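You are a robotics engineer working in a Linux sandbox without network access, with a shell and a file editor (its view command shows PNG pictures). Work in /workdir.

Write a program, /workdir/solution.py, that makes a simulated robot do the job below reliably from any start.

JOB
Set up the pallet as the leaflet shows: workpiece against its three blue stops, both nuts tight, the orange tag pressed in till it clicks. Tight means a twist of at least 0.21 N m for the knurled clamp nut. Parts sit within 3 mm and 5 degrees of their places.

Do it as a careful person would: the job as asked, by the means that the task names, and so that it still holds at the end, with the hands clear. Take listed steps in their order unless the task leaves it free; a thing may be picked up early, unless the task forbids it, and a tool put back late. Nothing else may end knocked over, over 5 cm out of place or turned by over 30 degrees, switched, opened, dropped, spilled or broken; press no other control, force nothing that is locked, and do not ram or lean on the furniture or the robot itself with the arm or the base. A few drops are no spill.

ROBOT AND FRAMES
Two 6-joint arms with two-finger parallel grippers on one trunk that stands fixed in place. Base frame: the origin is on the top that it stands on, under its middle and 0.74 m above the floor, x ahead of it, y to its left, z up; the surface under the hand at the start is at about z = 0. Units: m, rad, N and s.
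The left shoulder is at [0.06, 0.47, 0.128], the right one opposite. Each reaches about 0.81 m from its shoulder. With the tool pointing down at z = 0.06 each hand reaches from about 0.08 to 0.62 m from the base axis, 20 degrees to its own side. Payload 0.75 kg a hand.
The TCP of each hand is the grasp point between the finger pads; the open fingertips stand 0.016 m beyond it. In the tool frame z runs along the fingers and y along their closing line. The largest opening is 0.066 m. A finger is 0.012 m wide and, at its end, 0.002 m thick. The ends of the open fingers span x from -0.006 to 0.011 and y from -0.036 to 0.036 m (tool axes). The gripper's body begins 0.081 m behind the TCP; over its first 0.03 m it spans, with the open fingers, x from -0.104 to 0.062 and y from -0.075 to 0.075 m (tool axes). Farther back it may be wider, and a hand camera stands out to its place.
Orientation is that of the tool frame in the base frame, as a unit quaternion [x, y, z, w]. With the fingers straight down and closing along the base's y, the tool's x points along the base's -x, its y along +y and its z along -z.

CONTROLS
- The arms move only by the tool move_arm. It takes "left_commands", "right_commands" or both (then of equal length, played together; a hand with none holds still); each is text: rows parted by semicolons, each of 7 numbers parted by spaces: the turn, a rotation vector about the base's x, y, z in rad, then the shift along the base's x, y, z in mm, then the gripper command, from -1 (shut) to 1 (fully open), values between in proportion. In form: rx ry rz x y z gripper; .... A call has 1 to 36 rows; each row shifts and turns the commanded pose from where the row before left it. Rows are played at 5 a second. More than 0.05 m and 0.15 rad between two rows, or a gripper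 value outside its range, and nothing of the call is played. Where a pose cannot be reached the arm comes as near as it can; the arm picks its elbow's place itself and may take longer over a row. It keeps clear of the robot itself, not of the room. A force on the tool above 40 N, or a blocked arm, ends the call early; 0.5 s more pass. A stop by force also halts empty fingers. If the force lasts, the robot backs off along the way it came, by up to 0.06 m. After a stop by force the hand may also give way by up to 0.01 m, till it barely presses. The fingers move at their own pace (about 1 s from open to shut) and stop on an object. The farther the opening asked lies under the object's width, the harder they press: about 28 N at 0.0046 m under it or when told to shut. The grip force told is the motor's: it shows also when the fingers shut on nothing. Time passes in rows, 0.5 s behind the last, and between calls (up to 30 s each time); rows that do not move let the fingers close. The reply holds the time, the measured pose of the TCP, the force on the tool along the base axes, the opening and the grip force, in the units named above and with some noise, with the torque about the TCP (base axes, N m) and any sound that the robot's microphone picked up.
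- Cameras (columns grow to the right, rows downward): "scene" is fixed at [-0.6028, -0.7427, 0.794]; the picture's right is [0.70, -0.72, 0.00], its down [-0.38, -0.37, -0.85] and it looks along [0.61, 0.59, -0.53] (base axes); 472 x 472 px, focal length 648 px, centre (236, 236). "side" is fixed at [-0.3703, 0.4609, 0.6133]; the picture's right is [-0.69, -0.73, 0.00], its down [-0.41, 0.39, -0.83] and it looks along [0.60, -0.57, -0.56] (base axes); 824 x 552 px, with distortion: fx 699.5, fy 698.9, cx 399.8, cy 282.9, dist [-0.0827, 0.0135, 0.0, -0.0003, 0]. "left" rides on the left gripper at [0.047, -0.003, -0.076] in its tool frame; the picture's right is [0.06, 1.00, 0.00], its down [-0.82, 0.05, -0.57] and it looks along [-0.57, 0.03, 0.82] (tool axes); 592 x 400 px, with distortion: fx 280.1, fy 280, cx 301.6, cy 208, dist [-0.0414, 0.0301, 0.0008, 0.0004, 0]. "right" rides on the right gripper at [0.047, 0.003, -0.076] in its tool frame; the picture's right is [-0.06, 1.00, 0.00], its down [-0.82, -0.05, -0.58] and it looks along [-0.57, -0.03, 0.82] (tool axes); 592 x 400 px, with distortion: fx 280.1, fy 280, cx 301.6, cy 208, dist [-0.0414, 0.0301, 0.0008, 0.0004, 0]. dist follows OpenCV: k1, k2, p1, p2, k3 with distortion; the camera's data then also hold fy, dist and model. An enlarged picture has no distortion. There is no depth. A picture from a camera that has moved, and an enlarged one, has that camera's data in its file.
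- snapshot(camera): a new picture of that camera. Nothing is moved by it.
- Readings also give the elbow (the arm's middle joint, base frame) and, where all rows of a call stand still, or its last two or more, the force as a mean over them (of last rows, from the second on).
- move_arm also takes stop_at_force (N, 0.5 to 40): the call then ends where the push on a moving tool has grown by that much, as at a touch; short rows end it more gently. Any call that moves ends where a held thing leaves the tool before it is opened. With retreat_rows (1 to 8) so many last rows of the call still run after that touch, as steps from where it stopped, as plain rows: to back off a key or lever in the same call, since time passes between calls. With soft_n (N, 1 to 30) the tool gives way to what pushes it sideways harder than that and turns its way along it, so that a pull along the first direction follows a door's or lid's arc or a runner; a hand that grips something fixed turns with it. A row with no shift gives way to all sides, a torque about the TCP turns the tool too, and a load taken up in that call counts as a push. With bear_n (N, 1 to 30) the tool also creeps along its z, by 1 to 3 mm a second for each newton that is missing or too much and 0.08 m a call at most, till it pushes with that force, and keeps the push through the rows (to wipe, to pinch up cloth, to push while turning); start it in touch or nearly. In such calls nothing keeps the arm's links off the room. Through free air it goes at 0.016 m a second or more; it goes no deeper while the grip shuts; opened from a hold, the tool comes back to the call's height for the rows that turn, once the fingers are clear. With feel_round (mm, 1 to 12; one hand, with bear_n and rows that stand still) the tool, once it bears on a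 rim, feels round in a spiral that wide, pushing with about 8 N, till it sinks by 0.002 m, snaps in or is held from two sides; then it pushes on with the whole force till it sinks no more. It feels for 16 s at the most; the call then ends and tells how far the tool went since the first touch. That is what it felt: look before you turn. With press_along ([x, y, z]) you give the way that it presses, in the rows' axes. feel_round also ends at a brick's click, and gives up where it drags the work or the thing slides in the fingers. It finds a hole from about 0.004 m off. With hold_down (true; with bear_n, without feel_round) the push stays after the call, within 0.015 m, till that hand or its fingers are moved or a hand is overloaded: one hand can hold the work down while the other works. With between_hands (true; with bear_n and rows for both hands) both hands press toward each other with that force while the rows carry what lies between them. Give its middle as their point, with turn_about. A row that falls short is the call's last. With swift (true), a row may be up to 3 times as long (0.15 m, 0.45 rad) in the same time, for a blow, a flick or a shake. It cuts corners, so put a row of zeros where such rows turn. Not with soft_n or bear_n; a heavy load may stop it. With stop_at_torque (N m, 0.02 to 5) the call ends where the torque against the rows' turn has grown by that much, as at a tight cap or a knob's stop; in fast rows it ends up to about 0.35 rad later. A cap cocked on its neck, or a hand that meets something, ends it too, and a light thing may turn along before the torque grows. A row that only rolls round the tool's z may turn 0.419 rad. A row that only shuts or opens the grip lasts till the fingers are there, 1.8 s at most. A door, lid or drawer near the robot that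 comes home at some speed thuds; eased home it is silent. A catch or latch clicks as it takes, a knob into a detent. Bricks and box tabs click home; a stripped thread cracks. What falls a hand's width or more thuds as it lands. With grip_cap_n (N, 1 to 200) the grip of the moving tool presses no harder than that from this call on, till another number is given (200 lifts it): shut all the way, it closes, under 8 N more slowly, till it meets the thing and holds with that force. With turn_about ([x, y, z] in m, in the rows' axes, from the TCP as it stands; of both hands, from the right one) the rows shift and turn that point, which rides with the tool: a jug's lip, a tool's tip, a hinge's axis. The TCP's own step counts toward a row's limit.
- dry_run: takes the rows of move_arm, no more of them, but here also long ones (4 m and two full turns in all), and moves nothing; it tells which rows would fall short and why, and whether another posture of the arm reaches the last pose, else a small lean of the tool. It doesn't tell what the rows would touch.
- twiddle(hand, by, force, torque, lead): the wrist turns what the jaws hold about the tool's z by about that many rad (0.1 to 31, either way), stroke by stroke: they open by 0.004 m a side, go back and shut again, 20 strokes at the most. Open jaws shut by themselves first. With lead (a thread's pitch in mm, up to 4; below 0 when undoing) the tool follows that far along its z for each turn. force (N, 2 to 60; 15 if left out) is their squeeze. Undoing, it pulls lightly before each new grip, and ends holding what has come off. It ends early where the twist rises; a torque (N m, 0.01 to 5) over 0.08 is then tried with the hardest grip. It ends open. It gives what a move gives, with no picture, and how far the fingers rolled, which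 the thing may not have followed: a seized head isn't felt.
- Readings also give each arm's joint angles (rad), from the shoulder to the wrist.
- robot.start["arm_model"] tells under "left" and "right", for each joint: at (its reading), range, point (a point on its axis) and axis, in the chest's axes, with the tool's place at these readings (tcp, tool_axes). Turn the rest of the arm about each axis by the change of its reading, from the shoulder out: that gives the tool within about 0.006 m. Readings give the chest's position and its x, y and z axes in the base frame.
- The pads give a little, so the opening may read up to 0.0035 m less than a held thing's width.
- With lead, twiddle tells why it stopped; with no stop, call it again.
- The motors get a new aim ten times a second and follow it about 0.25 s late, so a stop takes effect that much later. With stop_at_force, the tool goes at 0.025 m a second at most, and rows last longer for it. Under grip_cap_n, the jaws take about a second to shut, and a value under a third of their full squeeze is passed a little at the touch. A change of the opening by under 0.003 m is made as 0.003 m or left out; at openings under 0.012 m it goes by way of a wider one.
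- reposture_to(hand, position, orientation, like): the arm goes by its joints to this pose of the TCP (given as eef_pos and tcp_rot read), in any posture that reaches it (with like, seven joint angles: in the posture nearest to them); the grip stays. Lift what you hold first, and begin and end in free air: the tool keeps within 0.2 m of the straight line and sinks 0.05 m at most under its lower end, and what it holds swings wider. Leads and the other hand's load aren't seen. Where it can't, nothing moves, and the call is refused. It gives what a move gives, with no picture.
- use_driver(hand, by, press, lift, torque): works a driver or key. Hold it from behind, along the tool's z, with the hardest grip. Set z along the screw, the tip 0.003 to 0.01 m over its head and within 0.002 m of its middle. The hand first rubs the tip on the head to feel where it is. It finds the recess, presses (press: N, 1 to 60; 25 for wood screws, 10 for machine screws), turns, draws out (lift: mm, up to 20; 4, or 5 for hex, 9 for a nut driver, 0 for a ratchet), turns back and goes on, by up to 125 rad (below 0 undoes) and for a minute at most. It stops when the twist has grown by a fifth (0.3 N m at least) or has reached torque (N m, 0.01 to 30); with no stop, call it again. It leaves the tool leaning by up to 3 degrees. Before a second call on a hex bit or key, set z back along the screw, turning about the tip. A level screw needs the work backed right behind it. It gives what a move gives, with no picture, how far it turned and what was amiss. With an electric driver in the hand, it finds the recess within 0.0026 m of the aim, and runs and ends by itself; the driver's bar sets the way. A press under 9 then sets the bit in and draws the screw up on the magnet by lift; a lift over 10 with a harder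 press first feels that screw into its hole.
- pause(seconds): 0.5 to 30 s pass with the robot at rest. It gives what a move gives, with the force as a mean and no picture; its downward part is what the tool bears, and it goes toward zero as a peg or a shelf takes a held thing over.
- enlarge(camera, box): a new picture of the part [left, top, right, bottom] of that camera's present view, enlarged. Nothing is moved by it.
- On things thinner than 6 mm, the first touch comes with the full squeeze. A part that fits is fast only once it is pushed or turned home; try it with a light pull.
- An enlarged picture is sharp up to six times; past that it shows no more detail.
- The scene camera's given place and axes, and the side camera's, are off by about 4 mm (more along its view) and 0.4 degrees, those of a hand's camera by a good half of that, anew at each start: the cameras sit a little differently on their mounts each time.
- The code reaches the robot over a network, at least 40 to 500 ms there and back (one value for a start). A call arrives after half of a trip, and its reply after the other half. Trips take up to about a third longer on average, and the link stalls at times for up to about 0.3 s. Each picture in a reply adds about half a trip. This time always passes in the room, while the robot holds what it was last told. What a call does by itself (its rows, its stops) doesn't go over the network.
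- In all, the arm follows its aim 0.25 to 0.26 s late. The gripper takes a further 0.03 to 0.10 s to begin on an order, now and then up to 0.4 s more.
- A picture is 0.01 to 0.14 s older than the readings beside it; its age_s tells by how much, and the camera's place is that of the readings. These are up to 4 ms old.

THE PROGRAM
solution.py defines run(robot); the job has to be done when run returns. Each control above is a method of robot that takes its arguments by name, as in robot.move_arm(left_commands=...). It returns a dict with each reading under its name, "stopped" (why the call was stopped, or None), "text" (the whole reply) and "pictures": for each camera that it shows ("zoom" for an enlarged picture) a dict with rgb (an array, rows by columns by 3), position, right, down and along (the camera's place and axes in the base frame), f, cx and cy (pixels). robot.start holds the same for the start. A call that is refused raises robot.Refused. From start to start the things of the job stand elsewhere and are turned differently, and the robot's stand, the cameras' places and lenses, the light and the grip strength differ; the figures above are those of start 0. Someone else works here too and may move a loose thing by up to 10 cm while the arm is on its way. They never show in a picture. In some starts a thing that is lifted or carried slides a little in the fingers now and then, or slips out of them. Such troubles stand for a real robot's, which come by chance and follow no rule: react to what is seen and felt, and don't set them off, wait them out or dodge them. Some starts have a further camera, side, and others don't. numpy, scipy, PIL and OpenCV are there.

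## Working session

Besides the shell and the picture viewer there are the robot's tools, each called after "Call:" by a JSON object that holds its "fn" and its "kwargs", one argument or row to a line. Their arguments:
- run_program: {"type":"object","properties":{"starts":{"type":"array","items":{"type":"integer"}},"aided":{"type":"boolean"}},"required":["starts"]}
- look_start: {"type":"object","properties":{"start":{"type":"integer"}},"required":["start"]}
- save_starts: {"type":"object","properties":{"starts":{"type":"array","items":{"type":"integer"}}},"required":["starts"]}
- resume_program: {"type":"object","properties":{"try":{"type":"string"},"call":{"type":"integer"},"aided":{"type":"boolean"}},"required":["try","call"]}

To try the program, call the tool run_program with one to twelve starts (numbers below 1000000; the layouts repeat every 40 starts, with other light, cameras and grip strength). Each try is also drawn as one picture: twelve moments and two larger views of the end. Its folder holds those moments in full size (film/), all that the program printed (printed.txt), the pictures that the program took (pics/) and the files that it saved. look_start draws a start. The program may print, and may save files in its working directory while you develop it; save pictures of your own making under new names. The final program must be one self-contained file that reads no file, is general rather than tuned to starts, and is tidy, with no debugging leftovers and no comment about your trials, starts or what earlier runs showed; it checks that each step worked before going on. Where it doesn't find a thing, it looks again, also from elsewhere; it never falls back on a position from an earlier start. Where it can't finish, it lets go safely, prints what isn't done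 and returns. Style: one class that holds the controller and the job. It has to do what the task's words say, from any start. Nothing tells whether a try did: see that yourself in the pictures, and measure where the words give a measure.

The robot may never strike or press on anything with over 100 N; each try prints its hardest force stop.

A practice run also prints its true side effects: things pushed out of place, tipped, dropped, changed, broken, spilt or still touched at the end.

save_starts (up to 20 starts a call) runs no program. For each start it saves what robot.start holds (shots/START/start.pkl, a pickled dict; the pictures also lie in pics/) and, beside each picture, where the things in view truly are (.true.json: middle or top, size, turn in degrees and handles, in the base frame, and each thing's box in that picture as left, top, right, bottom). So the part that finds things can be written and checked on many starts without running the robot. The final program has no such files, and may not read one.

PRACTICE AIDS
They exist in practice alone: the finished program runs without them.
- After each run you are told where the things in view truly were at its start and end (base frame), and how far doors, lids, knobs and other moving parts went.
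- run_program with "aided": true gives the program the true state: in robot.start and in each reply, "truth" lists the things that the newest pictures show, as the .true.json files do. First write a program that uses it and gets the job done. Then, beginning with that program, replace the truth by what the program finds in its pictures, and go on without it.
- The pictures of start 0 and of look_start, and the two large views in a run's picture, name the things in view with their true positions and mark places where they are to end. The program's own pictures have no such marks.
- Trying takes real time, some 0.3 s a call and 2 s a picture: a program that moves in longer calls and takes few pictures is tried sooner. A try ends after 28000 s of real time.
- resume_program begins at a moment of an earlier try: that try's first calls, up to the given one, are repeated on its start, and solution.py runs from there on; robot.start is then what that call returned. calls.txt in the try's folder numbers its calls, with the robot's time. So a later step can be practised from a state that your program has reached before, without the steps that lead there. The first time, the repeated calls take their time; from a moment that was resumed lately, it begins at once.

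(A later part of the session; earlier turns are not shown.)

Call:
{"fn": "run_program", "kwargs": {
  "starts": [155,156,157,158,159,160,161,162,163,164,165,188]
}}

```text
start 155: the program ran to its end; ended at 1260 s after 853 calls; force stops 0; side effects: none; picture: runs/056_start155/film.png
truly, at the start (base frame, m): grid pallet middle [0.145, -0.04, 0.047], turned -90.0 degrees; rest pad middle [0.106, 0.221, 0.022], turned -90.0 degrees; rest pad middle [0.106, 0.175, 0.022], turned -90.0 degrees; rest pad middle [0.109, 0.084, 0.01], turned 120.0 degrees; stop pin middle [0.198, 0.221, 0.031], turned -90.0 degrees; stop pin middle [0.198, 0.175, 0.031], turned -90.0 degrees; stop pin middle [0.198, 0.129, 0.031], turned -90.0 degrees; heel post middle [0.244, 0.221, 0.038], turned -90.0 degrees; heel post middle [0.244, 0.175, 0.038], turned -90.0 degrees; datum ball middle [0.149, 0.255, 0.022], turned -144.0 degrees; datum ball middle [0.152, 0.175, 0.031], turned -90.0 degrees; aluminium workpiece middle [0.249, -0.244, 0.025], turned -90.0 degrees; strap clamp middle [0.15, -0.224, 0.019], turned -90.0 degrees; thick washer middle [0.081, -0.192, 0.023], turned -90.0 degrees; strap clamp middle [0.15, -0.264, 0.019], turned -90.0 degrees; thick washer middle [0.081, -0.296, 0.023], turned -90.0 degrees
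truly, at the end (base frame, m): grid pallet middle [0.145, -0.04, 0.047], turned -90.0 degrees; rest pad middle [0.145, -0.01, 0.025], turned 12.0 degrees; rest pad middle [0.175, -0.04, 0.026], turned 68.0 degrees; rest pad middle [0.145, -0.07, 0.025], turned -92.0 degrees; stop pin middle [0.175, 0.021, 0.035], turned 168.0 degrees; stop pin middle [0.205, -0.07, 0.035], turned 47.0 degrees; stop pin middle [0.205, -0.01, 0.035], turned 30.0 degrees; heel post middle [0.085, -0.01, 0.042], turned -154.0 degrees; heel post middle [0.085, -0.07, 0.042], turned -167.0 degrees; datum ball middle [0.085, 0.05, 0.035], turned 5.0 degrees; datum ball middle [0.205, -0.13, 0.035], turned 43.0 degrees; aluminium workpiece middle [0.168, -0.037, 0.05], turned -90.0 degrees; strap clamp middle [0.114, -0.01, 0.068], turned -90.0 degrees; thick washer middle [0.115, -0.07, 0.077], turned 19.0 degrees; strap clamp middle [0.113, -0.07, 0.068], turned -91.0 degrees; thick washer middle [0.115, -0.01, 0.077], turned -10.0 degrees
carry out: left arm: stopped in row 6 (left hand): the held thing left the tool; the commanded pose is now the measured one
recover: the heel post has slipped out
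The pallet is set up.

start 156: the program ran to its end; ended at 1218 s after 844 calls; force stops 0; side effects: none; picture: runs/056_start156/film.png
truly, at the start (base frame, m): grid pallet middle [0.145, -0.04, 0.047], turned -90.0 degrees; rest pad middle [0.106, 0.221, 0.022], turned -90.0 degrees; rest pad middle [0.106, 0.175, 0.022], turned -90.0 degrees; rest pad middle [0.107, 0.087, 0.01], turned 1.0 degrees; stop pin middle [0.156, 0.252, 0.022], turned -23.0 degrees; stop pin middle [0.198, 0.175, 0.031], turned -90.0 degrees; stop pin middle [0.198, 0.129, 0.031], turned -90.0 degrees; heel post middle [0.277, 0.109, 0.03], turned -150.0 degrees; heel post middle [0.244, 0.175, 0.038], turned -90.0 degrees; datum ball middle [0.071, 0.15, 0.022], turned -20.0 degrees; datum ball middle [0.152, 0.175, 0.031], turned -90.0 degrees; aluminium workpiece middle [0.191, -0.25, 0.025], turned -85.0 degrees; strap clamp middle [0.091, -0.24, 0.019], turned -85.0 degrees; thick washer middle [0.019, -0.215, 0.023], turned -85.0 degrees; strap clamp middle [0.094, -0.28, 0.019], turned -85.0 degrees; thick washer middle [0.029, -0.318, 0.023], turned -85.0 degrees
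truly, at the end (base frame, m): grid pallet middle [0.145, -0.04, 0.047], turned -90.0 degrees; rest pad middle [0.145, -0.01, 0.025], turned -39.0 degrees; rest pad middle [0.175, -0.04, 0.026], turned 137.0 degrees; rest pad middle [0.145, -0.07, 0.025], turned 30.0 degrees; stop pin middle [0.175, 0.02, 0.035], turned 54.0 degrees; stop pin middle [0.205, -0.07, 0.035], turned 124.0 degrees; stop pin middle [0.205, -0.01, 0.035], turned 13.0 degrees; heel post middle [0.085, -0.07, 0.042], turned 160.0 degrees; heel post middle [0.085, -0.01, 0.042], turned -30.0 degrees; datum ball middle [0.205, -0.13, 0.035], turned -109.0 degrees; datum ball middle [0.085, 0.05, 0.035], turned 45.0 degrees; aluminium workpiece middle [0.168, -0.038, 0.05], turned -90.0 degrees; strap clamp middle [0.114, -0.07, 0.068], turned -91.0 degrees; thick washer middle [0.115, -0.07, 0.077], turned 150.0 degrees; strap clamp middle [0.114, -0.01, 0.068], turned -90.0 degrees; thick washer middle [0.114, -0.01, 0.077], turned 135.0 degrees
carry out: the strap is not where it was
The pallet is set up.

start 157: the program ran to its end; ended at 1381 s after 770 calls; force stops 0; side effects: none; picture: runs/056_start157/film.png
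truly, at the start (base frame, m): grid pallet middle [0.145, -0.04, 0.047], turned -90.0 degrees; rest pad middle [0.186, 0.254, 0.013], turned -97.0 degrees; rest pad middle [0.106, 0.175, 0.022], turned -90.0 degrees; rest pad middle [0.106, 0.129, 0.022], turned -90.0 degrees; stop pin middle [0.073, 0.242, 0.022], turned 172.0 degrees; stop pin middle [0.198, 0.175, 0.031], turned -90.0 degrees; stop pin middle [0.198, 0.129, 0.031], turned -90.0 degrees; heel post middle [0.278, 0.245, 0.03], turned -121.0 degrees; heel post middle [0.244, 0.175, 0.038], turned -90.0 degrees; datum ball middle [0.152, 0.221, 0.031], turned -90.0 degrees; datum ball middle [0.183, 0.098, 0.022], turned 83.0 degrees; aluminium workpiece middle [0.216, -0.303, 0.025], turned 176.0 degrees; strap clamp middle [0.116, -0.239, 0.019], turned -93.0 degrees; thick washer middle [0.049, -0.204, 0.023], turned -93.0 degrees; strap clamp middle [0.113, -0.279, 0.019], turned -93.0 degrees; thick washer middle [0.043, -0.307, 0.023], turned -93.0 degrees
truly, at the end (base frame, m): grid pallet middle [0.145, -0.04, 0.047], turned -90.0 degrees; rest pad middle [0.145, -0.07, 0.025], turned 23.0 degrees; rest pad middle [0.145, -0.01, 0.025], turned 159.0 degrees; rest pad middle [0.175, -0.04, 0.026], turned 110.0 degrees; stop pin middle [0.175, 0.02, 0.035], turned 33.0 degrees; stop pin middle [0.205, -0.07, 0.035], turned 115.0 degrees; stop pin middle [0.205, -0.01, 0.035], turned -9.0 degrees; heel post middle [0.085, -0.01, 0.042], turned 130.0 degrees; heel post middle [0.085, -0.07, 0.042], turned 178.0 degrees; datum ball middle [0.085, 0.05, 0.035], turned -29.0 degrees; datum ball middle [0.205, -0.13, 0.035], turned -61.0 degrees; aluminium workpiece middle [0.168, -0.037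, 0.05], turned -91.0 degrees; strap clamp middle [0.114, -0.07, 0.068], turned -90.0 degrees; thick washer middle [0.115, -0.069, 0.077], turned -40.0 degrees; strap clamp middle [0.114, -0.01, 0.068], turned -90.0 degrees; thick washer middle [0.114, -0.01, 0.077], turned 24.0 degrees
carry out: right arm: stopped in row 5 (right hand): the held thing left the tool; the commanded pose is now the measured one
recover: the nut has slipped out
The pallet is set up.

start 158: the program ran to its end; ended at 1278 s after 885 calls; force stops 0; side effects: none; picture: runs/056_start158/film.png
truly, at the start (base frame, m): grid pallet middle [0.145, -0.04, 0.047], turned -90.0 degrees; rest pad middle [0.106, 0.221, 0.022], turned -90.0 degrees; rest pad middle [0.03, 0.165, 0.013], turned 99.0 degrees; rest pad middle [0.106, 0.129, 0.022], turned -90.0 degrees; stop pin middle [0.099, 0.253, 0.022], turned 76.0 degrees; stop pin middle [0.198, 0.175, 0.031], turned -90.0 degrees; stop pin middle [0.198, 0.129, 0.031], turned -90.0 degrees; heel post middle [0.244, 0.221, 0.038], turned -90.0 degrees; heel post middle [0.244, 0.175, 0.038], turned -90.0 degrees; datum ball middle [0.152, 0.221, 0.031], turned -90.0 degrees; datum ball middle [0.152, 0.175, 0.031], turned -90.0 degrees; aluminium workpiece middle [0.236, -0.276, 0.025], turned -100.0 degrees; strap clamp middle [0.142, -0.239, 0.019], turned -100.0 degrees; thick washer middle [0.08, -0.195, 0.023], turned -100.0 degrees; strap clamp middle [0.135, -0.278, 0.019], turned -100.0 degrees; thick washer middle [0.062, -0.298, 0.023], turned -100.0 degrees
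truly, at the end (base frame, m): grid pallet middle [0.145, -0.04, 0.047], turned -90.0 degrees; rest pad middle [0.145, -0.01, 0.025], turned 15.0 degrees; rest pad middle [0.145, -0.07, 0.025], turned -58.0 degrees; rest pad middle [0.175, -0.04, 0.026], turned 15.0 degrees; stop pin middle [0.175, 0.02, 0.035], turned 152.0 degrees; stop pin middle [0.205, -0.07, 0.035], turned 115.0 degrees; stop pin middle [0.205, -0.01, 0.035], turned 56.0 degrees; heel post middle [0.085, -0.01, 0.042], turned -17.0 degrees; heel post middle [0.085, -0.07, 0.042], turned 166.0 degrees; datum ball middle [0.085, 0.05, 0.035], turned -64.0 degrees; datum ball middle [0.205, -0.13, 0.035], turned 23.0 degrees; aluminium workpiece middle [0.168, -0.038, 0.05], turned -91.0 degrees; strap clamp middle [0.113, -0.07, 0.068], turned -91.0 degrees; thick washer middle [0.115, -0.07, 0.077], turned -8.0 degrees; strap clamp middle [0.114, -0.01, 0.068], turned -90.0 degrees; thick washer middle [0.115, -0.01, 0.077], turned 165.0 degrees
carry out: left arm: stopped in row 5 (left hand): the held thing left the tool; the commanded pose is now the measured one
recover: the datum ball has slipped out
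carry out: left arm: stopped in row 5 (left hand): the held thing left the tool; the commanded pose is now the measured one
recover: the datum ball has slipped out
The pallet is set up.

start 159: the program ran to its end; ended at 1341 s after 841 calls; force stops 0; side effects: none; picture: runs/056_start159/film.png
truly, at the start (base frame, m): grid pallet middle [0.145, -0.04, 0.047], turned -90.0 degrees; rest pad middle [0.106, 0.221, 0.022], turned -90.0 degrees; rest pad middle [0.106, 0.175, 0.022], turned -90.0 degrees; rest pad middle [0.101, 0.091, 0.009], turned -118.0 degrees; stop pin middle [0.074, 0.235, 0.022], turned -178.0 degrees; stop pin middle [0.198, 0.175, 0.031], turned -90.0 degrees; stop pin middle [0.198, 0.129, 0.031], turned -90.0 degrees; heel post middle [0.185, 0.252, 0.03], turned 84.0 degrees; heel post middle [0.244, 0.175, 0.038], turned -90.0 degrees; datum ball middle [0.152, 0.221, 0.031], turned -90.0 degrees; datum ball middle [0.152, 0.175, 0.031], turned -90.0 degrees; aluminium workpiece middle [0.237, -0.3, 0.025], turned -106.0 degrees; strap clamp middle [0.147, -0.253, 0.019], turned -106.0 degrees; thick washer middle [0.09, -0.203, 0.023], turned -106.0 degrees; strap clamp middle [0.136, -0.291, 0.019], turned -106.0 degrees; thick washer middle [0.061, -0.303, 0.023], turned -106.0 degrees
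truly, at the end (base frame, m): grid pallet middle [0.145, -0.04, 0.047], turned -90.0 degrees; rest pad middle [0.145, -0.01, 0.025], turned 13.0 degrees; rest pad middle [0.175, -0.04, 0.026], turned 124.0 degrees; rest pad middle [0.145, -0.07, 0.025], turned -172.0 degrees; stop pin middle [0.175, 0.021, 0.035], turned 146.0 degrees; stop pin middle [0.205, -0.07, 0.035], turned 56.0 degrees; stop pin middle [0.205, -0.01, 0.035], turned 78.0 degrees; heel post middle [0.085, -0.01, 0.042], turned 178.0 degrees; heel post middle [0.085, -0.07, 0.042], turned -146.0 degrees; datum ball middle [0.085, 0.05, 0.035], turned -28.0 degrees; datum ball middle [0.205, -0.13, 0.035], turned 111.0 degrees; aluminium workpiece middle [0.168, -0.037, 0.05], turned -90.0 degrees; strap clamp middle [0.114, -0.069, 0.068], turned -90.0 degrees; thick washer middle [0.115, -0.07, 0.077], turned 144.0 degrees; strap clamp middle [0.114, -0.01, 0.068], turned -90.0 degrees; thick washer middle [0.115, -0.01, 0.077], turned -20.0 degrees
carry out: left arm: stopped in row 8 (left hand): the held thing left the tool; the commanded pose is now the measured one
recover: the heel post has slipped out
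The pallet is set up.

start 160: the program ran to its end; ended at 1076 s after 743 calls; force stops 0; side effects: none; picture: runs/056_start160/film.png
truly, at the start (base frame, m): grid pallet middle [0.188, -0.051, 0.047], turned 0.0 degrees; rest pad middle [0.28, 0.134, 0.013], turned 37.0 degrees; rest pad middle [0.072, 0.181, 0.013], turned 180.0 degrees; rest pad middle [0.106, 0.129, 0.022], turned -90.0 degrees; stop pin middle [0.28, 0.241, 0.022], turned 133.0 degrees; stop pin middle [0.197, 0.098, 0.022], turned 7.0 degrees; stop pin middle [0.073, 0.129, 0.022], turned -91.0 degrees; heel post middle [0.244, 0.221, 0.038], turned -90.0 degrees; heel post middle [0.244, 0.175, 0.038], turned -90.0 degrees; datum ball middle [0.152, 0.221, 0.031], turned -90.0 degrees; datum ball middle [0.152, 0.175, 0.031], turned -90.0 degrees; aluminium workpiece middle [0.228, -0.285, 0.025], turned -126.0 degrees; strap clamp middle [0.135, -0.217, 0.019], turned -99.0 degrees; thick washer middle [0.072, -0.175, 0.023], turned -99.0 degrees; strap clamp middle [0.129, -0.257, 0.019], turned -99.0 degrees; thick washer middle [0.056, -0.277, 0.023], turned -99.0 degrees
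truly, at the end (base frame, m): grid pallet middle [0.188, -0.051, 0.047], turned 0.0 degrees; rest pad middle [0.188, -0.021, 0.026], turned 104.0 degrees; rest pad middle [0.158, -0.051, 0.025], turned 91.0 degrees; rest pad middle [0.218, -0.051, 0.025], turned -135.0 degrees; stop pin middle [0.158, 0.009, 0.035], turned -88.0 degrees; stop pin middle [0.128, -0.021, 0.035], turned -57.0 degrees; stop pin middle [0.218, 0.009, 0.035], turned -83.0 degrees; heel post middle [0.157, -0.111, 0.042], turned 76.0 degrees; heel post middle [0.217, -0.111, 0.042], turned 56.0 degrees; datum ball middle [0.097, -0.11, 0.035], turned 91.0 degrees; datum ball middle [0.278, 0.008, 0.035], turned 43.0 degrees; aluminium workpiece middle [0.186, -0.028, 0.05], turned -1.0 degrees; strap clamp middle [0.218, -0.082, 0.068], turned -1.0 degrees; thick washer middle [0.218, -0.081, 0.077], turned 110.0 degrees; strap clamp middle [0.158, -0.082, 0.068], turned -1.0 degrees; thick washer middle [0.158, -0.08, 0.077], turned -112.0 degrees
The pallet is set up.

start 161: the program ran to its end; ended at 1125 s after 854 calls; force stops 0; side effects: none; picture: runs/056_start161/film.png
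truly, at the start (base frame, m): grid pallet middle [0.145, -0.04, 0.047], turned -90.0 degrees; rest pad middle [0.14, 0.254, 0.013], turned 175.0 degrees; rest pad middle [0.106, 0.175, 0.022], turned -90.0 degrees; rest pad middle [0.106, 0.129, 0.022], turned -90.0 degrees; stop pin middle [0.278, 0.215, 0.022], turned 4.0 degrees; stop pin middle [0.203, 0.097, 0.022], turned 154.0 degrees; stop pin middle [0.198, 0.129, 0.031], turned -90.0 degrees; heel post middle [0.237, 0.287, 0.009], turned -179.0 degrees; heel post middle [0.244, 0.175, 0.038], turned -90.0 degrees; datum ball middle [0.152, 0.221, 0.031], turned -90.0 degrees; datum ball middle [0.152, 0.175, 0.031], turned -90.0 degrees; aluminium workpiece middle [0.246, -0.303, 0.025], turned -104.0 degrees; strap clamp middle [0.155, -0.26, 0.019], turned -104.0 degrees; thick washer middle [0.096, -0.212, 0.023], turned -104.0 degrees; strap clamp middle [0.146, -0.298, 0.019], turned -104.0 degrees; thick washer middle [0.071, -0.313, 0.023], turned -104.0 degrees
truly, at the end (base frame, m): grid pallet middle [0.145, -0.04, 0.047], turned -90.0 degrees; rest pad middle [0.145, -0.07, 0.025], turned 73.0 degrees; rest pad middle [0.175, -0.04, 0.026], turned 135.0 degrees; stop pin middle [0.205, -0.07, 0.035], turned 123.0 degrees; stop pin middle [0.175, 0.02, 0.035], turned 33.0 degrees; stop pin middle [0.205, -0.01, 0.035], turned 51.0 degrees; heel post middle [0.085, -0.01, 0.042], turned 100.0 degrees; heel post middle [0.085, -0.07, 0.042], turned 152.0 degrees; datum ball middle [0.085, 0.05, 0.035], turned 51.0 degrees; datum ball middle [0.205, -0.13, 0.035], turned 49.0 degrees; aluminium workpiece middle [0.168, -0.037, 0.05], turned -90.0 degrees; strap clamp middle [0.114, -0.07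, 0.068], turned -90.0 degrees; thick washer middle [0.115, -0.069, 0.077], turned 173.0 degrees; strap clamp middle [0.114, -0.01, 0.068], turned -90.0 degrees; thick washer middle [0.115, -0.01, 0.077], turned 127.0 degrees; knurled clamp nut middle [0.115, -0.07, 0.088], turned 8.0 degrees
The pallet is set up.

start 162: the program ran to its end; ended at 1811 s after 1058 calls; force stops 0; side effects: none; picture: runs/056_start162/film.png
truly, at the start (base frame, m): grid pallet middle [0.145, -0.04, 0.047], turned -90.0 degrees; rest pad middle [0.122, 0.253, 0.013], turned -2.0 degrees; rest pad middle [0.106, 0.175, 0.022], turned -90.0 degrees; rest pad middle [0.106, 0.129, 0.022], turned -90.0 degrees; stop pin middle [0.198, 0.221, 0.031], turned -90.0 degrees; stop pin middle [0.245, 0.072, 0.008], turned -180.0 degrees; stop pin middle [0.198, 0.129, 0.031], turned -90.0 degrees; heel post middle [0.31, 0.226, 0.009], turned -91.0 degrees; heel post middle [0.244, 0.175, 0.038], turned -90.0 degrees; datum ball middle [0.152, 0.221, 0.031], turned -90.0 degrees; datum ball middle [0.152, 0.175, 0.031], turned -90.0 degrees; aluminium workpiece middle [0.266, -0.267, 0.025], turned -97.0 degrees; strap clamp middle [0.17, -0.235, 0.019], turned -97.0 degrees; thick washer middle [0.106, -0.195, 0.023], turned -97.0 degrees; strap clamp middle [0.196, -0.323, 0.019], turned -1.0 degrees; thick washer middle [0.093, -0.299, 0.023], turned -97.0 degrees
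truly, at the end (base frame, m): grid pallet middle [0.145, -0.04, 0.047], turned -90.0 degrees; rest pad middle [0.145, -0.07, 0.025], turned 146.0 degrees; rest pad middle [0.145, -0.01, 0.025], turned 140.0 degrees; rest pad middle [0.175, -0.04, 0.026], turned 25.0 degrees; stop pin middle [0.205, -0.07, 0.035], turned 11.0 degrees; stop pin middle [0.175, 0.02, 0.035], turned -11.0 degrees; stop pin middle [0.205, -0.01, 0.035], turned -79.0 degrees; heel post middle [0.085, -0.01, 0.042], turned 22.0 degrees; heel post middle [0.085, -0.07, 0.042], turned -179.0 degrees; datum ball middle [0.085, 0.05, 0.035], turned 40.0 degrees; datum ball middle [0.205, -0.13, 0.035], turned 140.0 degrees; aluminium workpiece middle [0.168, -0.038, 0.05], turned -90.0 degrees; strap clamp middle [0.114, -0.01, 0.068], turned -90.0 degrees; thick washer middle [0.115, -0.069, 0.077], turned 52.0 degrees; strap clamp middle [0.114, -0.07, 0.068], turned -90.0 degrees; thick washer middle [0.115, -0.01, 0.077], turned -158.0 degrees
carry out: left arm: stopped in row 9 (left hand): the held thing left the tool; the commanded pose is now the measured one
recover: the rest pad has slipped out
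carry out: left arm: stopped in row 5 (left hand): the held thing left the tool; the commanded pose is now the measured one
recover: the stop pin has slipped out
carry out: left arm: stopped in row 5 (left hand): the held thing left the tool; the commanded pose is now the measured one
recover: the stop pin has slipped out
carry out: the heel post is the other way round
carry out: the heel post is the other way round
carry out: right arm: stopped in row 6 (right hand): the held thing left the tool; the commanded pose is now the measured one
recover: the workpiece has slipped out
The pallet is set up.

start 163: the program ran to its end; ended at 1302 s after 889 calls; force stops 0; side effects: none; picture: runs/056_start163/film.png
truly, at the start (base frame, m): grid pallet middle [0.145, -0.04, 0.047], turned -90.0 degrees; rest pad middle [0.106, 0.221, 0.022], turned -90.0 degrees; rest pad middle [0.106, 0.175, 0.022], turned -90.0 degrees; rest pad middle [0.106, 0.129, 0.022], turned -90.0 degrees; stop pin middle [0.168, 0.255, 0.022], turned 176.0 degrees; stop pin middle [0.23, 0.098, 0.022], turned 161.0 degrees; stop pin middle [0.186, 0.089, 0.018], turned 50.0 degrees; heel post middle [0.28, 0.134, 0.03], turned 109.0 degrees; heel post middle [0.244, 0.175, 0.038], turned -90.0 degrees; datum ball middle [0.152, 0.221, 0.031], turned -90.0 degrees; datum ball middle [0.073, 0.145, 0.022], turned -98.0 degrees; aluminium workpiece middle [0.257, -0.279, 0.025], turned -97.0 degrees; strap clamp middle [0.161, -0.247, 0.019], turned -97.0 degrees; thick washer middle [0.096, -0.207, 0.023], turned -97.0 degrees; strap clamp middle [0.156, -0.287, 0.019], turned -97.0 degrees; thick washer middle [0.084, -0.31, 0.023], turned -97.0 degrees
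truly, at the end (base frame, m): grid pallet middle [0.145, -0.04, 0.047], turned -90.0 degrees; rest pad middle [0.145, -0.07, 0.025], turned -165.0 degrees; rest pad middle [0.145, -0.01, 0.025], turned 172.0 degrees; rest pad middle [0.175, -0.04, 0.026], turned 133.0 degrees; stop pin middle [0.205, -0.07, 0.035], turned 56.0 degrees; stop pin middle [0.205, -0.01, 0.035], turned -57.0 degrees; stop pin middle [0.175, 0.02, 0.035], turned 11.0 degrees; heel post middle [0.085, -0.07, 0.042], turned 137.0 degrees; heel post middle [0.085, -0.01, 0.042], turned -15.0 degrees; datum ball middle [0.085, 0.05, 0.035], turned -22.0 degrees; datum ball middle [0.205, -0.13, 0.035], turned -169.0 degrees; aluminium workpiece middle [0.168, -0.038, 0.05], turned -90.0 degrees; strap clamp middle [0.114, -0.07, 0.068], turned -90.0 degrees; thick washer middle [0.115, -0.069, 0.077], turned 24.0 degrees; strap clamp middle [0.114, -0.009, 0.068], turned -90.0 degrees; thick washer middle [0.115, -0.01, 0.077], turned 140.0 degrees
carry out: the washer has swung in the fingers
carry out: the nut is not in its place
The pallet is set up.

start 164: the program ran to its end; ended at 2216 s after 1310 calls; force stops 0; side effects: none; picture: runs/056_start164/film.png
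truly, at the start (base frame, m): grid pallet middle [0.145, -0.04, 0.047], turned -90.0 degrees; rest pad middle [0.106, 0.221, 0.022], turned -90.0 degrees; rest pad middle [0.106, 0.175, 0.022], turned -90.0 degrees; rest pad middle [0.026, 0.123, 0.013], turned 51.0 degrees; stop pin middle [0.198, 0.221, 0.031], turned -90.0 degrees; stop pin middle [0.198, 0.175, 0.031], turned -90.0 degrees; stop pin middle [0.238, 0.081, 0.008], turned -159.0 degrees; heel post middle [0.177, 0.255, 0.03], turned 144.0 degrees; heel post middle [0.244, 0.175, 0.038], turned -90.0 degrees; datum ball middle [0.152, 0.221, 0.031], turned -90.0 degrees; datum ball middle [0.152, 0.175, 0.031], turned -90.0 degrees; aluminium workpiece middle [0.243, -0.265, 0.025], turned -113.0 degrees; strap clamp middle [0.139, -0.249, 0.019], turned -99.0 degrees; thick washer middle [0.076, -0.206, 0.023], turned -99.0 degrees; strap clamp middle [0.133, -0.288, 0.019], turned -99.0 degrees; thick washer middle [0.06, -0.309, 0.023], turned -99.0 degrees
truly, at the end (base frame, m): grid pallet middle [0.145, -0.04, 0.047], turned -90.0 degrees; rest pad middle [0.145, -0.01, 0.025], turned -33.0 degrees; rest pad middle [0.175, -0.04, 0.026], turned 114.0 degrees; rest pad middle [0.145, -0.07, 0.025], turned -102.0 degrees; stop pin middle [0.205, -0.07, 0.035], turned 49.0 degrees; stop pin middle [0.205, -0.01, 0.035], turned 55.0 degrees; stop pin middle [0.175, 0.02, 0.035], turned -133.0 degrees; heel post middle [0.085, -0.01, 0.042], turned -147.0 degrees; heel post middle [0.085, -0.07, 0.042], turned -143.0 degrees; datum ball middle [0.085, 0.05, 0.035], turned -46.0 degrees; datum ball middle [0.205, -0.13, 0.035], turned 136.0 degrees; aluminium workpiece middle [0.168, -0.038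, 0.05], turned -90.0 degrees; strap clamp middle [0.114, -0.069, 0.068], turned -90.0 degrees; thick washer middle [0.115, -0.07, 0.077], turned 154.0 degrees; strap clamp middle [0.114, -0.01, 0.068], turned -91.0 degrees; thick washer middle [0.115, -0.01, 0.077], turned 85.0 degrees
carry out: the nut is not in its place
carry out: no way to take what looks like a nut
carry out: no way to take what looks like a nut
carry out: the nut is not where it was
The pallet is set up.

start 165: the program ran to its end; ended at 1307 s after 917 calls; force stops 0; side effects: none; picture: runs/056_start165/film.png
truly, at the start (base frame, m): grid pallet middle [0.145, -0.04, 0.047], turned -90.0 degrees; rest pad middle [0.089, 0.255, 0.013], turned 17.0 degrees; rest pad middle [0.106, 0.129, 0.022], turned -90.0 degrees; stop pin middle [0.278, 0.185, 0.022], turned 138.0 degrees; stop pin middle [0.198, 0.175, 0.031], turned -90.0 degrees; stop pin middle [0.072, 0.106, 0.022], turned -99.0 degrees; heel post middle [0.308, 0.227, 0.009], turned 84.0 degrees; heel post middle [0.244, 0.175, 0.038], turned -90.0 degrees; datum ball middle [0.113, 0.097, 0.022], turned -2.0 degrees; datum ball middle [0.211, 0.092, 0.008], turned -121.0 degrees; aluminium workpiece middle [0.19, -0.265, 0.025], turned -92.0 degrees; strap clamp middle [0.091, -0.242, 0.019], turned -92.0 degrees; thick washer middle [0.024, -0.208, 0.023], turned -92.0 degrees; strap clamp middle [0.09, -0.282, 0.019], turned -92.0 degrees; thick washer middle [0.02, -0.312, 0.023], turned -92.0 degrees; knurled clamp nut middle [0.105, -0.189, 0.022], turned 179.0 degrees
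truly, at the end (base frame, m): grid pallet middle [0.145, -0.04, 0.047], turned -90.0 degrees; rest pad middle [0.145, -0.01, 0.025], turned 126.0 degrees; rest pad middle [0.145, -0.07, 0.025], turned -101.0 degrees; rest pad middle [0.175, -0.04, 0.026], turned 111.0 degrees; stop pin middle [0.175, 0.02, 0.035], turned -113.0 degrees; stop pin middle [0.205, -0.07, 0.035], turned 71.0 degrees; stop pin middle [0.205, -0.01, 0.035], turned 118.0 degrees; heel post middle [0.085, -0.01, 0.042], turned 27.0 degrees; heel post middle [0.085, -0.07, 0.042], turned -170.0 degrees; datum ball middle [0.205, -0.13, 0.035], turned -136.0 degrees; datum ball middle [0.085, 0.05, 0.035], turned -124.0 degrees; aluminium workpiece middle [0.168, -0.037, 0.05], turned -91.0 degrees; strap clamp middle [0.114, -0.07, 0.068], turned -91.0 degrees; thick washer middle [0.115, -0.069, 0.077], turned 167.0 degrees; strap clamp middle [0.114, -0.009, 0.068], turned -90.0 degrees; thick washer middle [0.115, -0.01, 0.077], turned -176.0 degrees
carry out: the datum ball is not where it was
The pallet is set up.

start 188: the program ran to its end; ended at 1367 s after 913 calls; force stops 0; side effects: none; picture: runs/056_start188/film.png
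truly, at the start (base frame, m): grid pallet middle [0.145, -0.04, 0.047], turned -90.0 degrees; rest pad middle [0.106, 0.224, 0.022], turned -93.0 degrees; rest pad middle [0.103, 0.178, 0.022], turned -93.0 degrees; rest pad middle [0.1, 0.132, 0.022], turned -93.0 degrees; stop pin middle [0.197, 0.219, 0.031], turned -93.0 degrees; stop pin middle [0.238, 0.077, 0.008], turned 16.0 degrees; stop pin middle [0.192, 0.127, 0.031], turned -93.0 degrees; heel post middle [0.309, 0.203, 0.009], turned -94.0 degrees; heel post middle [0.241, 0.17, 0.038], turned -93.0 degrees; datum ball middle [0.152, 0.221, 0.031], turned -93.0 degrees; datum ball middle [0.149, 0.176, 0.031], turned -93.0 degrees; aluminium workpiece middle [0.209, -0.274, 0.025], turned -93.0 degrees; strap clamp middle [0.111, -0.25, 0.019], turned -93.0 degrees; thick washer middle [0.044, -0.214, 0.023], turned -93.0 degrees; strap clamp middle [0.109, -0.29, 0.019], turned -93.0 degrees; thick washer middle [0.038, -0.318, 0.023], turned -93.0 degrees
truly, at the end (base frame, m): grid pallet middle [0.145, -0.04, 0.047], turned -90.0 degrees; rest pad middle [0.145, -0.07, 0.025], turned 23.0 degrees; rest pad middle [0.145, -0.01, 0.025], turned 161.0 degrees; rest pad middle [0.175, -0.04, 0.026], turned 126.0 degrees; stop pin middle [0.205, -0.07, 0.035], turned 50.0 degrees; stop pin middle [0.175, 0.02, 0.035], turned 156.0 degrees; stop pin middle [0.205, -0.01, 0.035], turned 33.0 degrees; heel post middle [0.085, -0.01, 0.042], turned -115.0 degrees; heel post middle [0.085, -0.07, 0.042], turned -165.0 degrees; datum ball middle [0.085, 0.05, 0.035], turned -37.0 degrees; datum ball middle [0.205, -0.13, 0.035], turned 129.0 degrees; aluminium workpiece middle [0.168, -0.038, 0.05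], turned -91.0 degrees; strap clamp middle [0.114, -0.07, 0.068], turned -90.0 degrees; thick washer middle [0.115, -0.07, 0.077], turned -143.0 degrees; strap clamp middle [0.114, -0.01, 0.068], turned -90.0 degrees; thick washer middle [0.115, -0.009, 0.077], turned 140.0 degrees
carry out: left arm: stopped in row 4 (left hand): the held thing left the tool; the commanded pose is now the measured one
recover: the rest pad has slipped out
carry out: left arm: stopped in row 19 (left hand): the held thing left the tool; the commanded pose is now the measured one
recover: the stop pin has slipped out
carry out: the datum ball has swung in the fingers
carry out: the datum ball is not in its place
carry out: the heel post is the other way round
carry out: the heel post is the other way round
The pallet is set up.
```

```bash
cd /workdir; cat dev/ends.py; rm -f /tmp/ends_056.png; python3 dev/ends.py 056; ls runs/056_start164 runs/056_start164/film
```

```text
"""Contact sheet of a batch's ends: an audit view cropped round the pallet, and the last close-up of the tag."""
import sys,glob,os,json,re,numpy as np,cv2
run=sys.argv[1]; tiles=[]
for d in sorted(glob.glob(f'/workdir/runs/{run}_start*'),key=lambda d:int(d.split('start')[1])):
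    P=sorted(glob.glob(d+'/pics/*.png'),key=lambda f:int(os.path.basename(f).split('_')[0]))
    z=[f for f in P if 'zoom' in f][-1]; after=P[P.index(z)+1:] or P[-1:]
    def orange(f):
        im=cv2.imread(f).astype(int); b,g,r=im[...,0],im[...,1],im[...,2]
        m=(r>1.25*g)&(g>1.35*b)&(r>70); return m
    f=max(after,key=lambda f:orange(f).sum()); im=cv2.imread(f); ys,xs=np.nonzero(orange(f))
    cx,cy=(np.median(xs),np.median(ys)) if len(xs) else (296,120)
    x0=int(np.clip(cx-140,0,592-280)); y0=int(np.clip(cy-105,0,400-210))
    a=im[y0:y0+210,x0:x0+280].copy(); b=cv2.imread(z); h,w=b.shape[:2]
    b=cv2.resize(b[:,w//2-h//3:w//2+h//3],(140,210),interpolation=cv2.INTER_AREA)
    t=np.hstack([a,b]); cv2.putText(t,d.split('start')[1],(4,18),0,.6,(0,255,255),2); tiles.append(t)
while len(tiles)%3: tiles.append(tiles[0]*0)
out=f'/tmp/ends_{run}.png'
if os.path.exists(out): os.remove(out)
cv2.imwrite(out,np.vstack([np.hstack(tiles[i:i+3]) for i in range(0,len(tiles),3)]))
runs/056_start164:
calls.txt
film
film.png
pics
printed.txt
solution.py

runs/056_start164/film:
00_0s.png
01_52s.png
02_117s.png
03_188s.png
04_318s.png
05_502s.png
06_809s.png
07_999s.png
08_1242s.png
09_1532s.png
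10_1888s.png
11_2216s.png
```

View /tmp/ends_056.png

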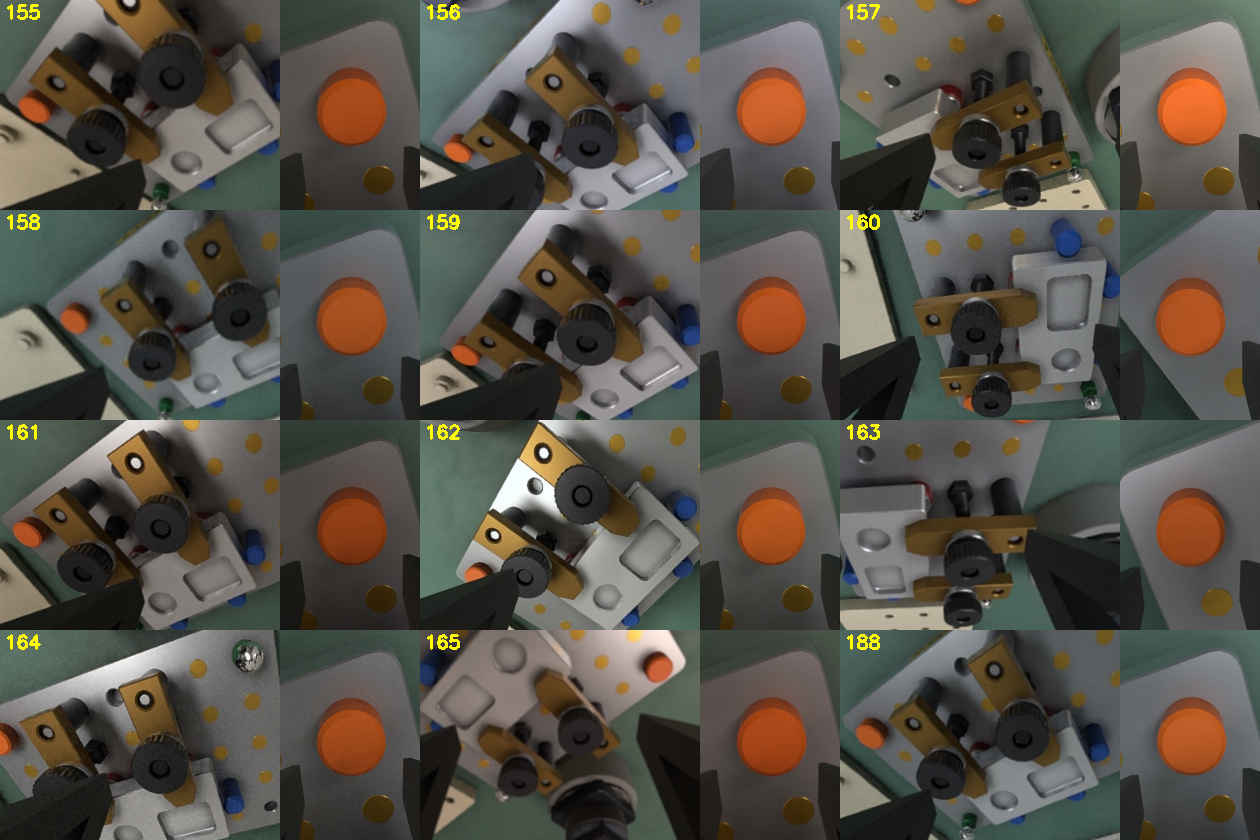

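```bash
cd /workdir; head -c 900 runs/056_start161/calls.txt; echo; grep -n -i -E "torque|click|snap" runs/056_start161/calls.txt | cut -c1-260 | tail -8; ls dev | tr '\n' ' '
```

```text
1 2.7 s move_arm
2 5.3 s move_arm
3 5.4 s snapshot
4 8.6 s move_arm
5 8.7 s snapshot
6 10.5 s move_arm
7 10.6 s snapshot
8 13.6 s move_arm
9 13.7 s snapshot
10 15.7 s move_arm
11 15.8 s snapshot
12 18.7 s move_arm
13 18.7 s snapshot
14 20.9 s move_arm
15 21.0 s snapshot
16 23.2 s move_arm
17 23.3 s snapshot
18 29.4 s move_arm
19 29.4 s snapshot
20 33.0 s move_arm
21 33.1 s snapshot
22 35.5 s move_arm
23 35.6 s snapshot
24 38.2 s move_arm
25 38.3 s snapshot
26 42.1 s move_arm
27 48.2 s move_arm
28 48.2 s snapshot
29 50.5 s move_arm
30 50.5 s snapshot
31 53.2 s move_arm
32 53.2 s snapshot
33 57.1 s move_arm
34 57.1 s snapshot
35 61.4 s move_arm
36 61.4 s snapshot
37 63.9 s move_arm
38 63.9 s snapshot
39 67.5 s move_arm
40 67.6 s snapshot
41 69.6 s move_arm
42 69.7 s snapshot
43 72.7 s move_arm
44 72.8 s snapshot
45 76.4 s move_arm
46 76.5 s snapshot
47 79.1 s move_arm
48 79.2 s snapshot
49
831:831 1089.3 s snapshot
834:834 1093.8 s snapshot
842:842 1102.9 s snapshot
845:845 1107.4 s snapshot
847:847 1110.9 s snapshot
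849:849 1113.8 s snapshot
851:851 1117.3 s snapshot
853:853 1119.0 s snapshot
```

View /workdir/runs/056_start164/film.png

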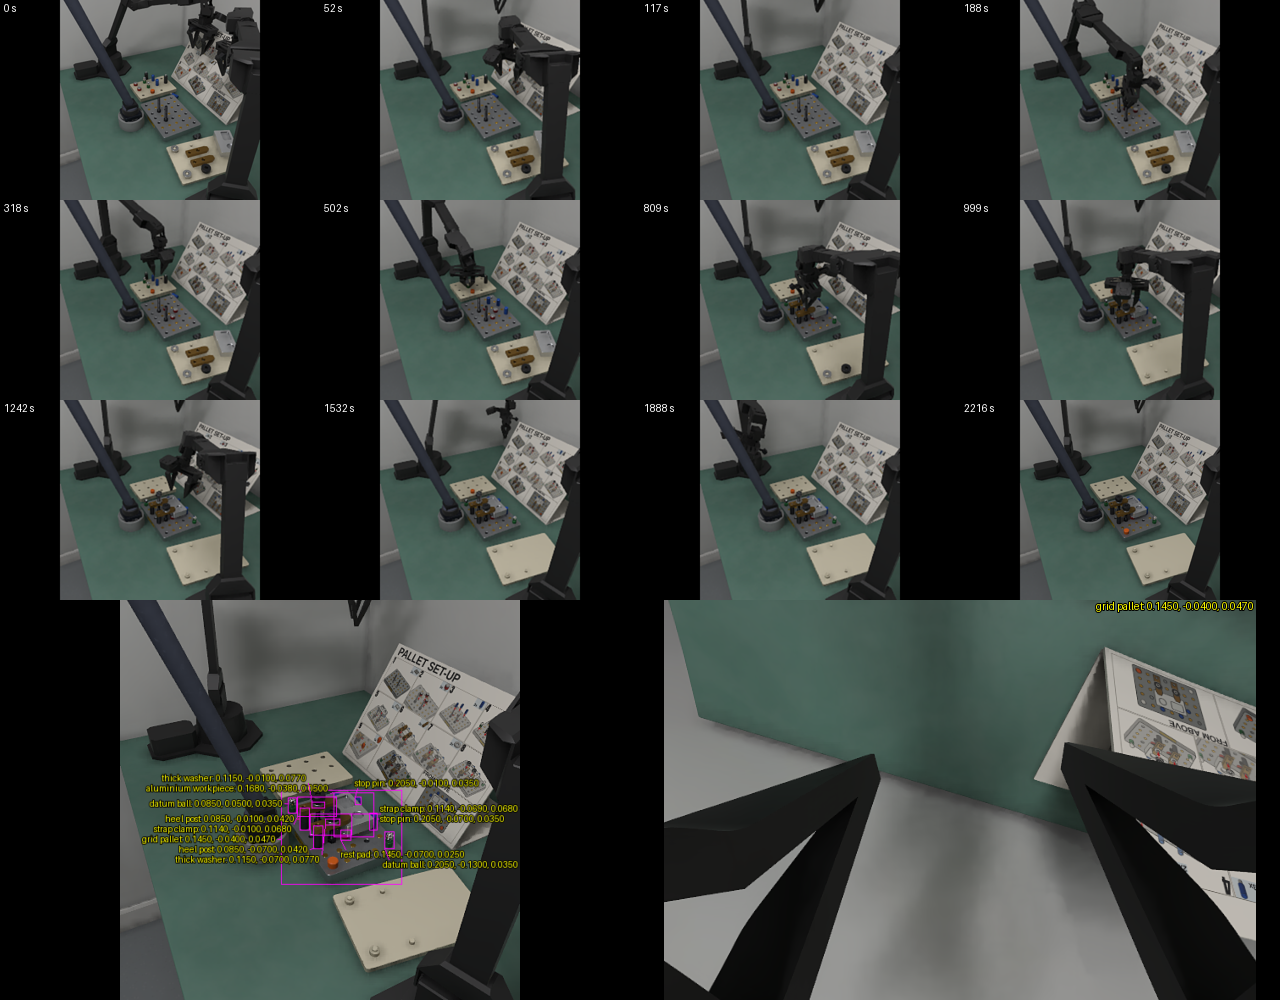

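```bash
cd /workdir; for s in 162 163 164 188; do echo "$s: $(grep pause runs/056_start$s/calls.txt | awk '{printf "%s@%s ", $1,$2}')"; done; ls runs/056_start164/pics | head -5; cat > /tmp/before.py <<'EOF'
import sys,glob,os,cv2,numpy as np
tiles=[]
for s in sys.argv[1:]:
    d=f'/workdir/runs/056_start{s}'
    calls=[l.split() for l in open(d+'/calls.txt')]
    P=sorted(glob.glob(d+'/pics/*.png'),key=lambda f:int(os.path.basename(f).split('_')[0]))
    shots=[int(c[0]) for c in calls if c[3] in('snapshot','enlarge')]
    print(s,len(P),len(shots),[os.path.basename(p) for p in P[:6]],shots[:4])
EOF
python3 /tmp/before.py 162 163 164 188
```

```text
162: 143@270.5 221@430.7 279@523.6 469@844.5 475@860.9 564@1031.0 
163: 481@711.9 642@934.5 
164: 740@1118.0 763@1174.4 777@1209.5 965@1607.9 
188: 113@185.1 225@363.8 329@532.5 351@559.0 438@698.2 444@716.3 
000_left.json
000_left.png
000_right.json
000_right.png
000_scene.json
162 347 343 ['000_scene.png', '000_left.png', '000_right.png', '000_side.png', '004_left.png', '006_left.png'] [3, 5, 7, 9]
163 301 297 ['000_scene.png', '000_left.png', '000_right.png', '000_side.png', '004_left.png', '006_left.png'] [3, 5, 7, 9]
164 483 479 ['000_scene.png', '000_left.png', '000_right.png', '000_side.png', '004_left.png', '006_left.png'] [3, 5, 7, 9]
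188 326 322 ['000_scene.png', '000_left.png', '000_right.png', '000_side.png', '004_left.png', '006_left.png'] [3, 5, 7, 9]
```

```bash
cd /workdir; cat > /tmp/before.py <<'EOF'
import sys,glob,os,cv2,numpy as np
tiles=[]
for s,call in [(162,469),(162,475),(188,438),(188,444),(163,642),(164,740),(188,351),(156,None),(165,None)]:
    d=f'/workdir/runs/056_start{s}'
    if call is None: call=[int(l.split()[0]) for l in open(d+'/calls.txt') if 'pause' in l][0]
    P=sorted(glob.glob(d+'/pics/*zoom*.png'),key=lambda f:int(os.path.basename(f).split('_')[0]))
    f=[p for p in P if int(os.path.basename(p).split('_')[0])<=call+1][-1]
    im=cv2.resize(cv2.imread(f),(420,284),interpolation=cv2.INTER_AREA)
    im=(255*(im/255.)**0.75).astype('uint8')
    cv2.putText(im,f'{s} {os.path.basename(f)}',(4,18),0,.6,(0,255,255),2); tiles.append(im)
cv2.imwrite('/tmp/before.png',np.vstack([np.hstack(tiles[i:i+3]) for i in range(0,9,3)]))
EOF
rm -f /tmp/before.png; python3 /tmp/before.py
```

```text
(no output)
```

View /tmp/before.png

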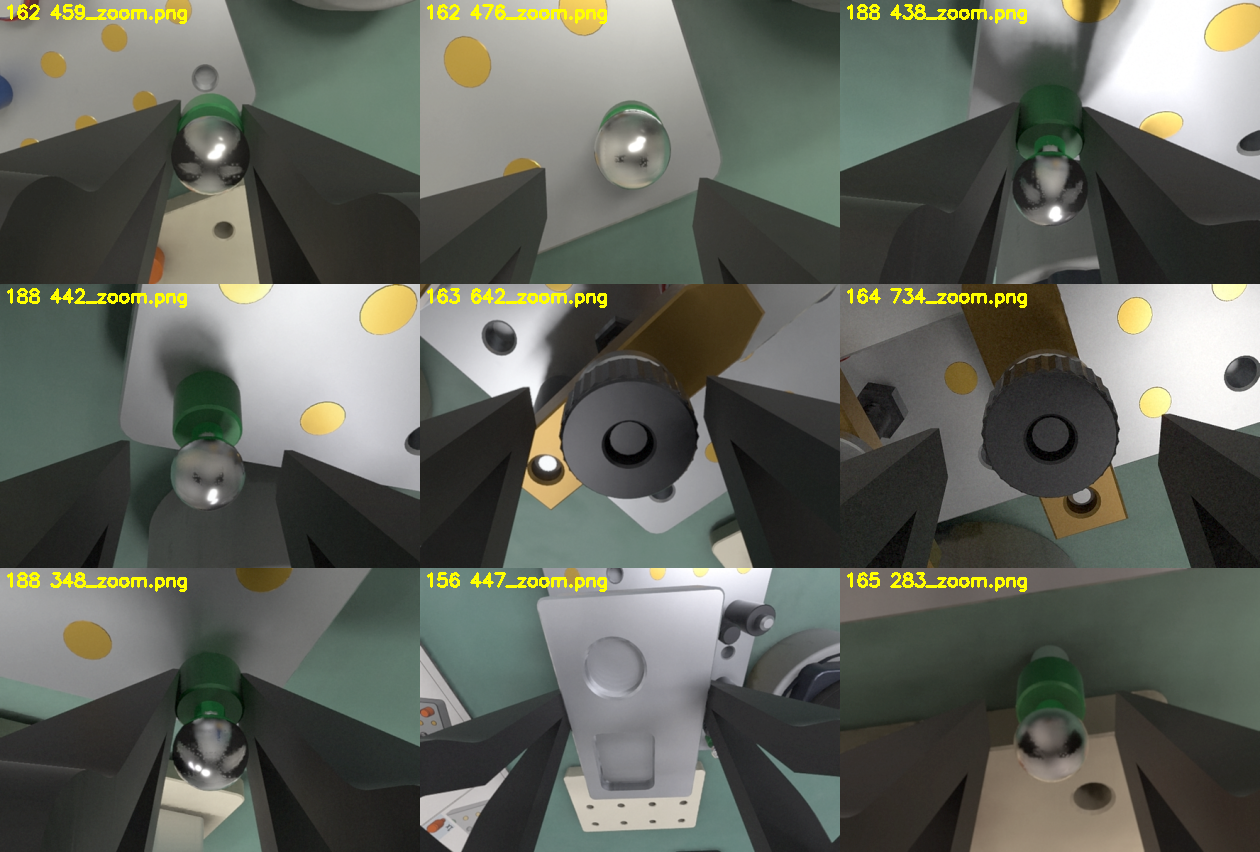

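```bash
cd /workdir; cat > /tmp/before.py <<'EOF'
import sys,glob,os,cv2,numpy as np
tiles=[]
for s,call in [(162,469),(162,475),(188,438),(188,444),(163,642),(164,740),(188,351),(156,None),(165,None)]:
    d=f'/workdir/runs/056_start{s}'
    calls=[l.split() for l in open(d+'/calls.txt')]
    if call is None: call=[int(c[0]) for c in calls if c[3]=='pause'][0]
    P=sorted(glob.glob(d+'/pics/*.png'),key=lambda f:int(os.path.basename(f).split('_')[0]))[4:]
    shots=[c for c in calls if c[3] in('snapshot','enlarge')]
    f=[p for p,c in zip(P,shots) if int(c[0])<call][-1]
    im=cv2.resize(cv2.imread(f),(420,284),interpolation=cv2.INTER_AREA)
    im=(255*(im/255.)**0.75).astype('uint8')
    cv2.putText(im,f'{s} {os.path.basename(f)}',(4,18),0,.6,(0,255,255),2); tiles.append(im)
cv2.imwrite('/tmp/before.png',np.vstack([np.hstack(tiles[i:i+3]) for i in range(0,9,3)]))
EOF
rm -f /tmp/before.png; python3 /tmp/before.py
```

```text
(no output)
```

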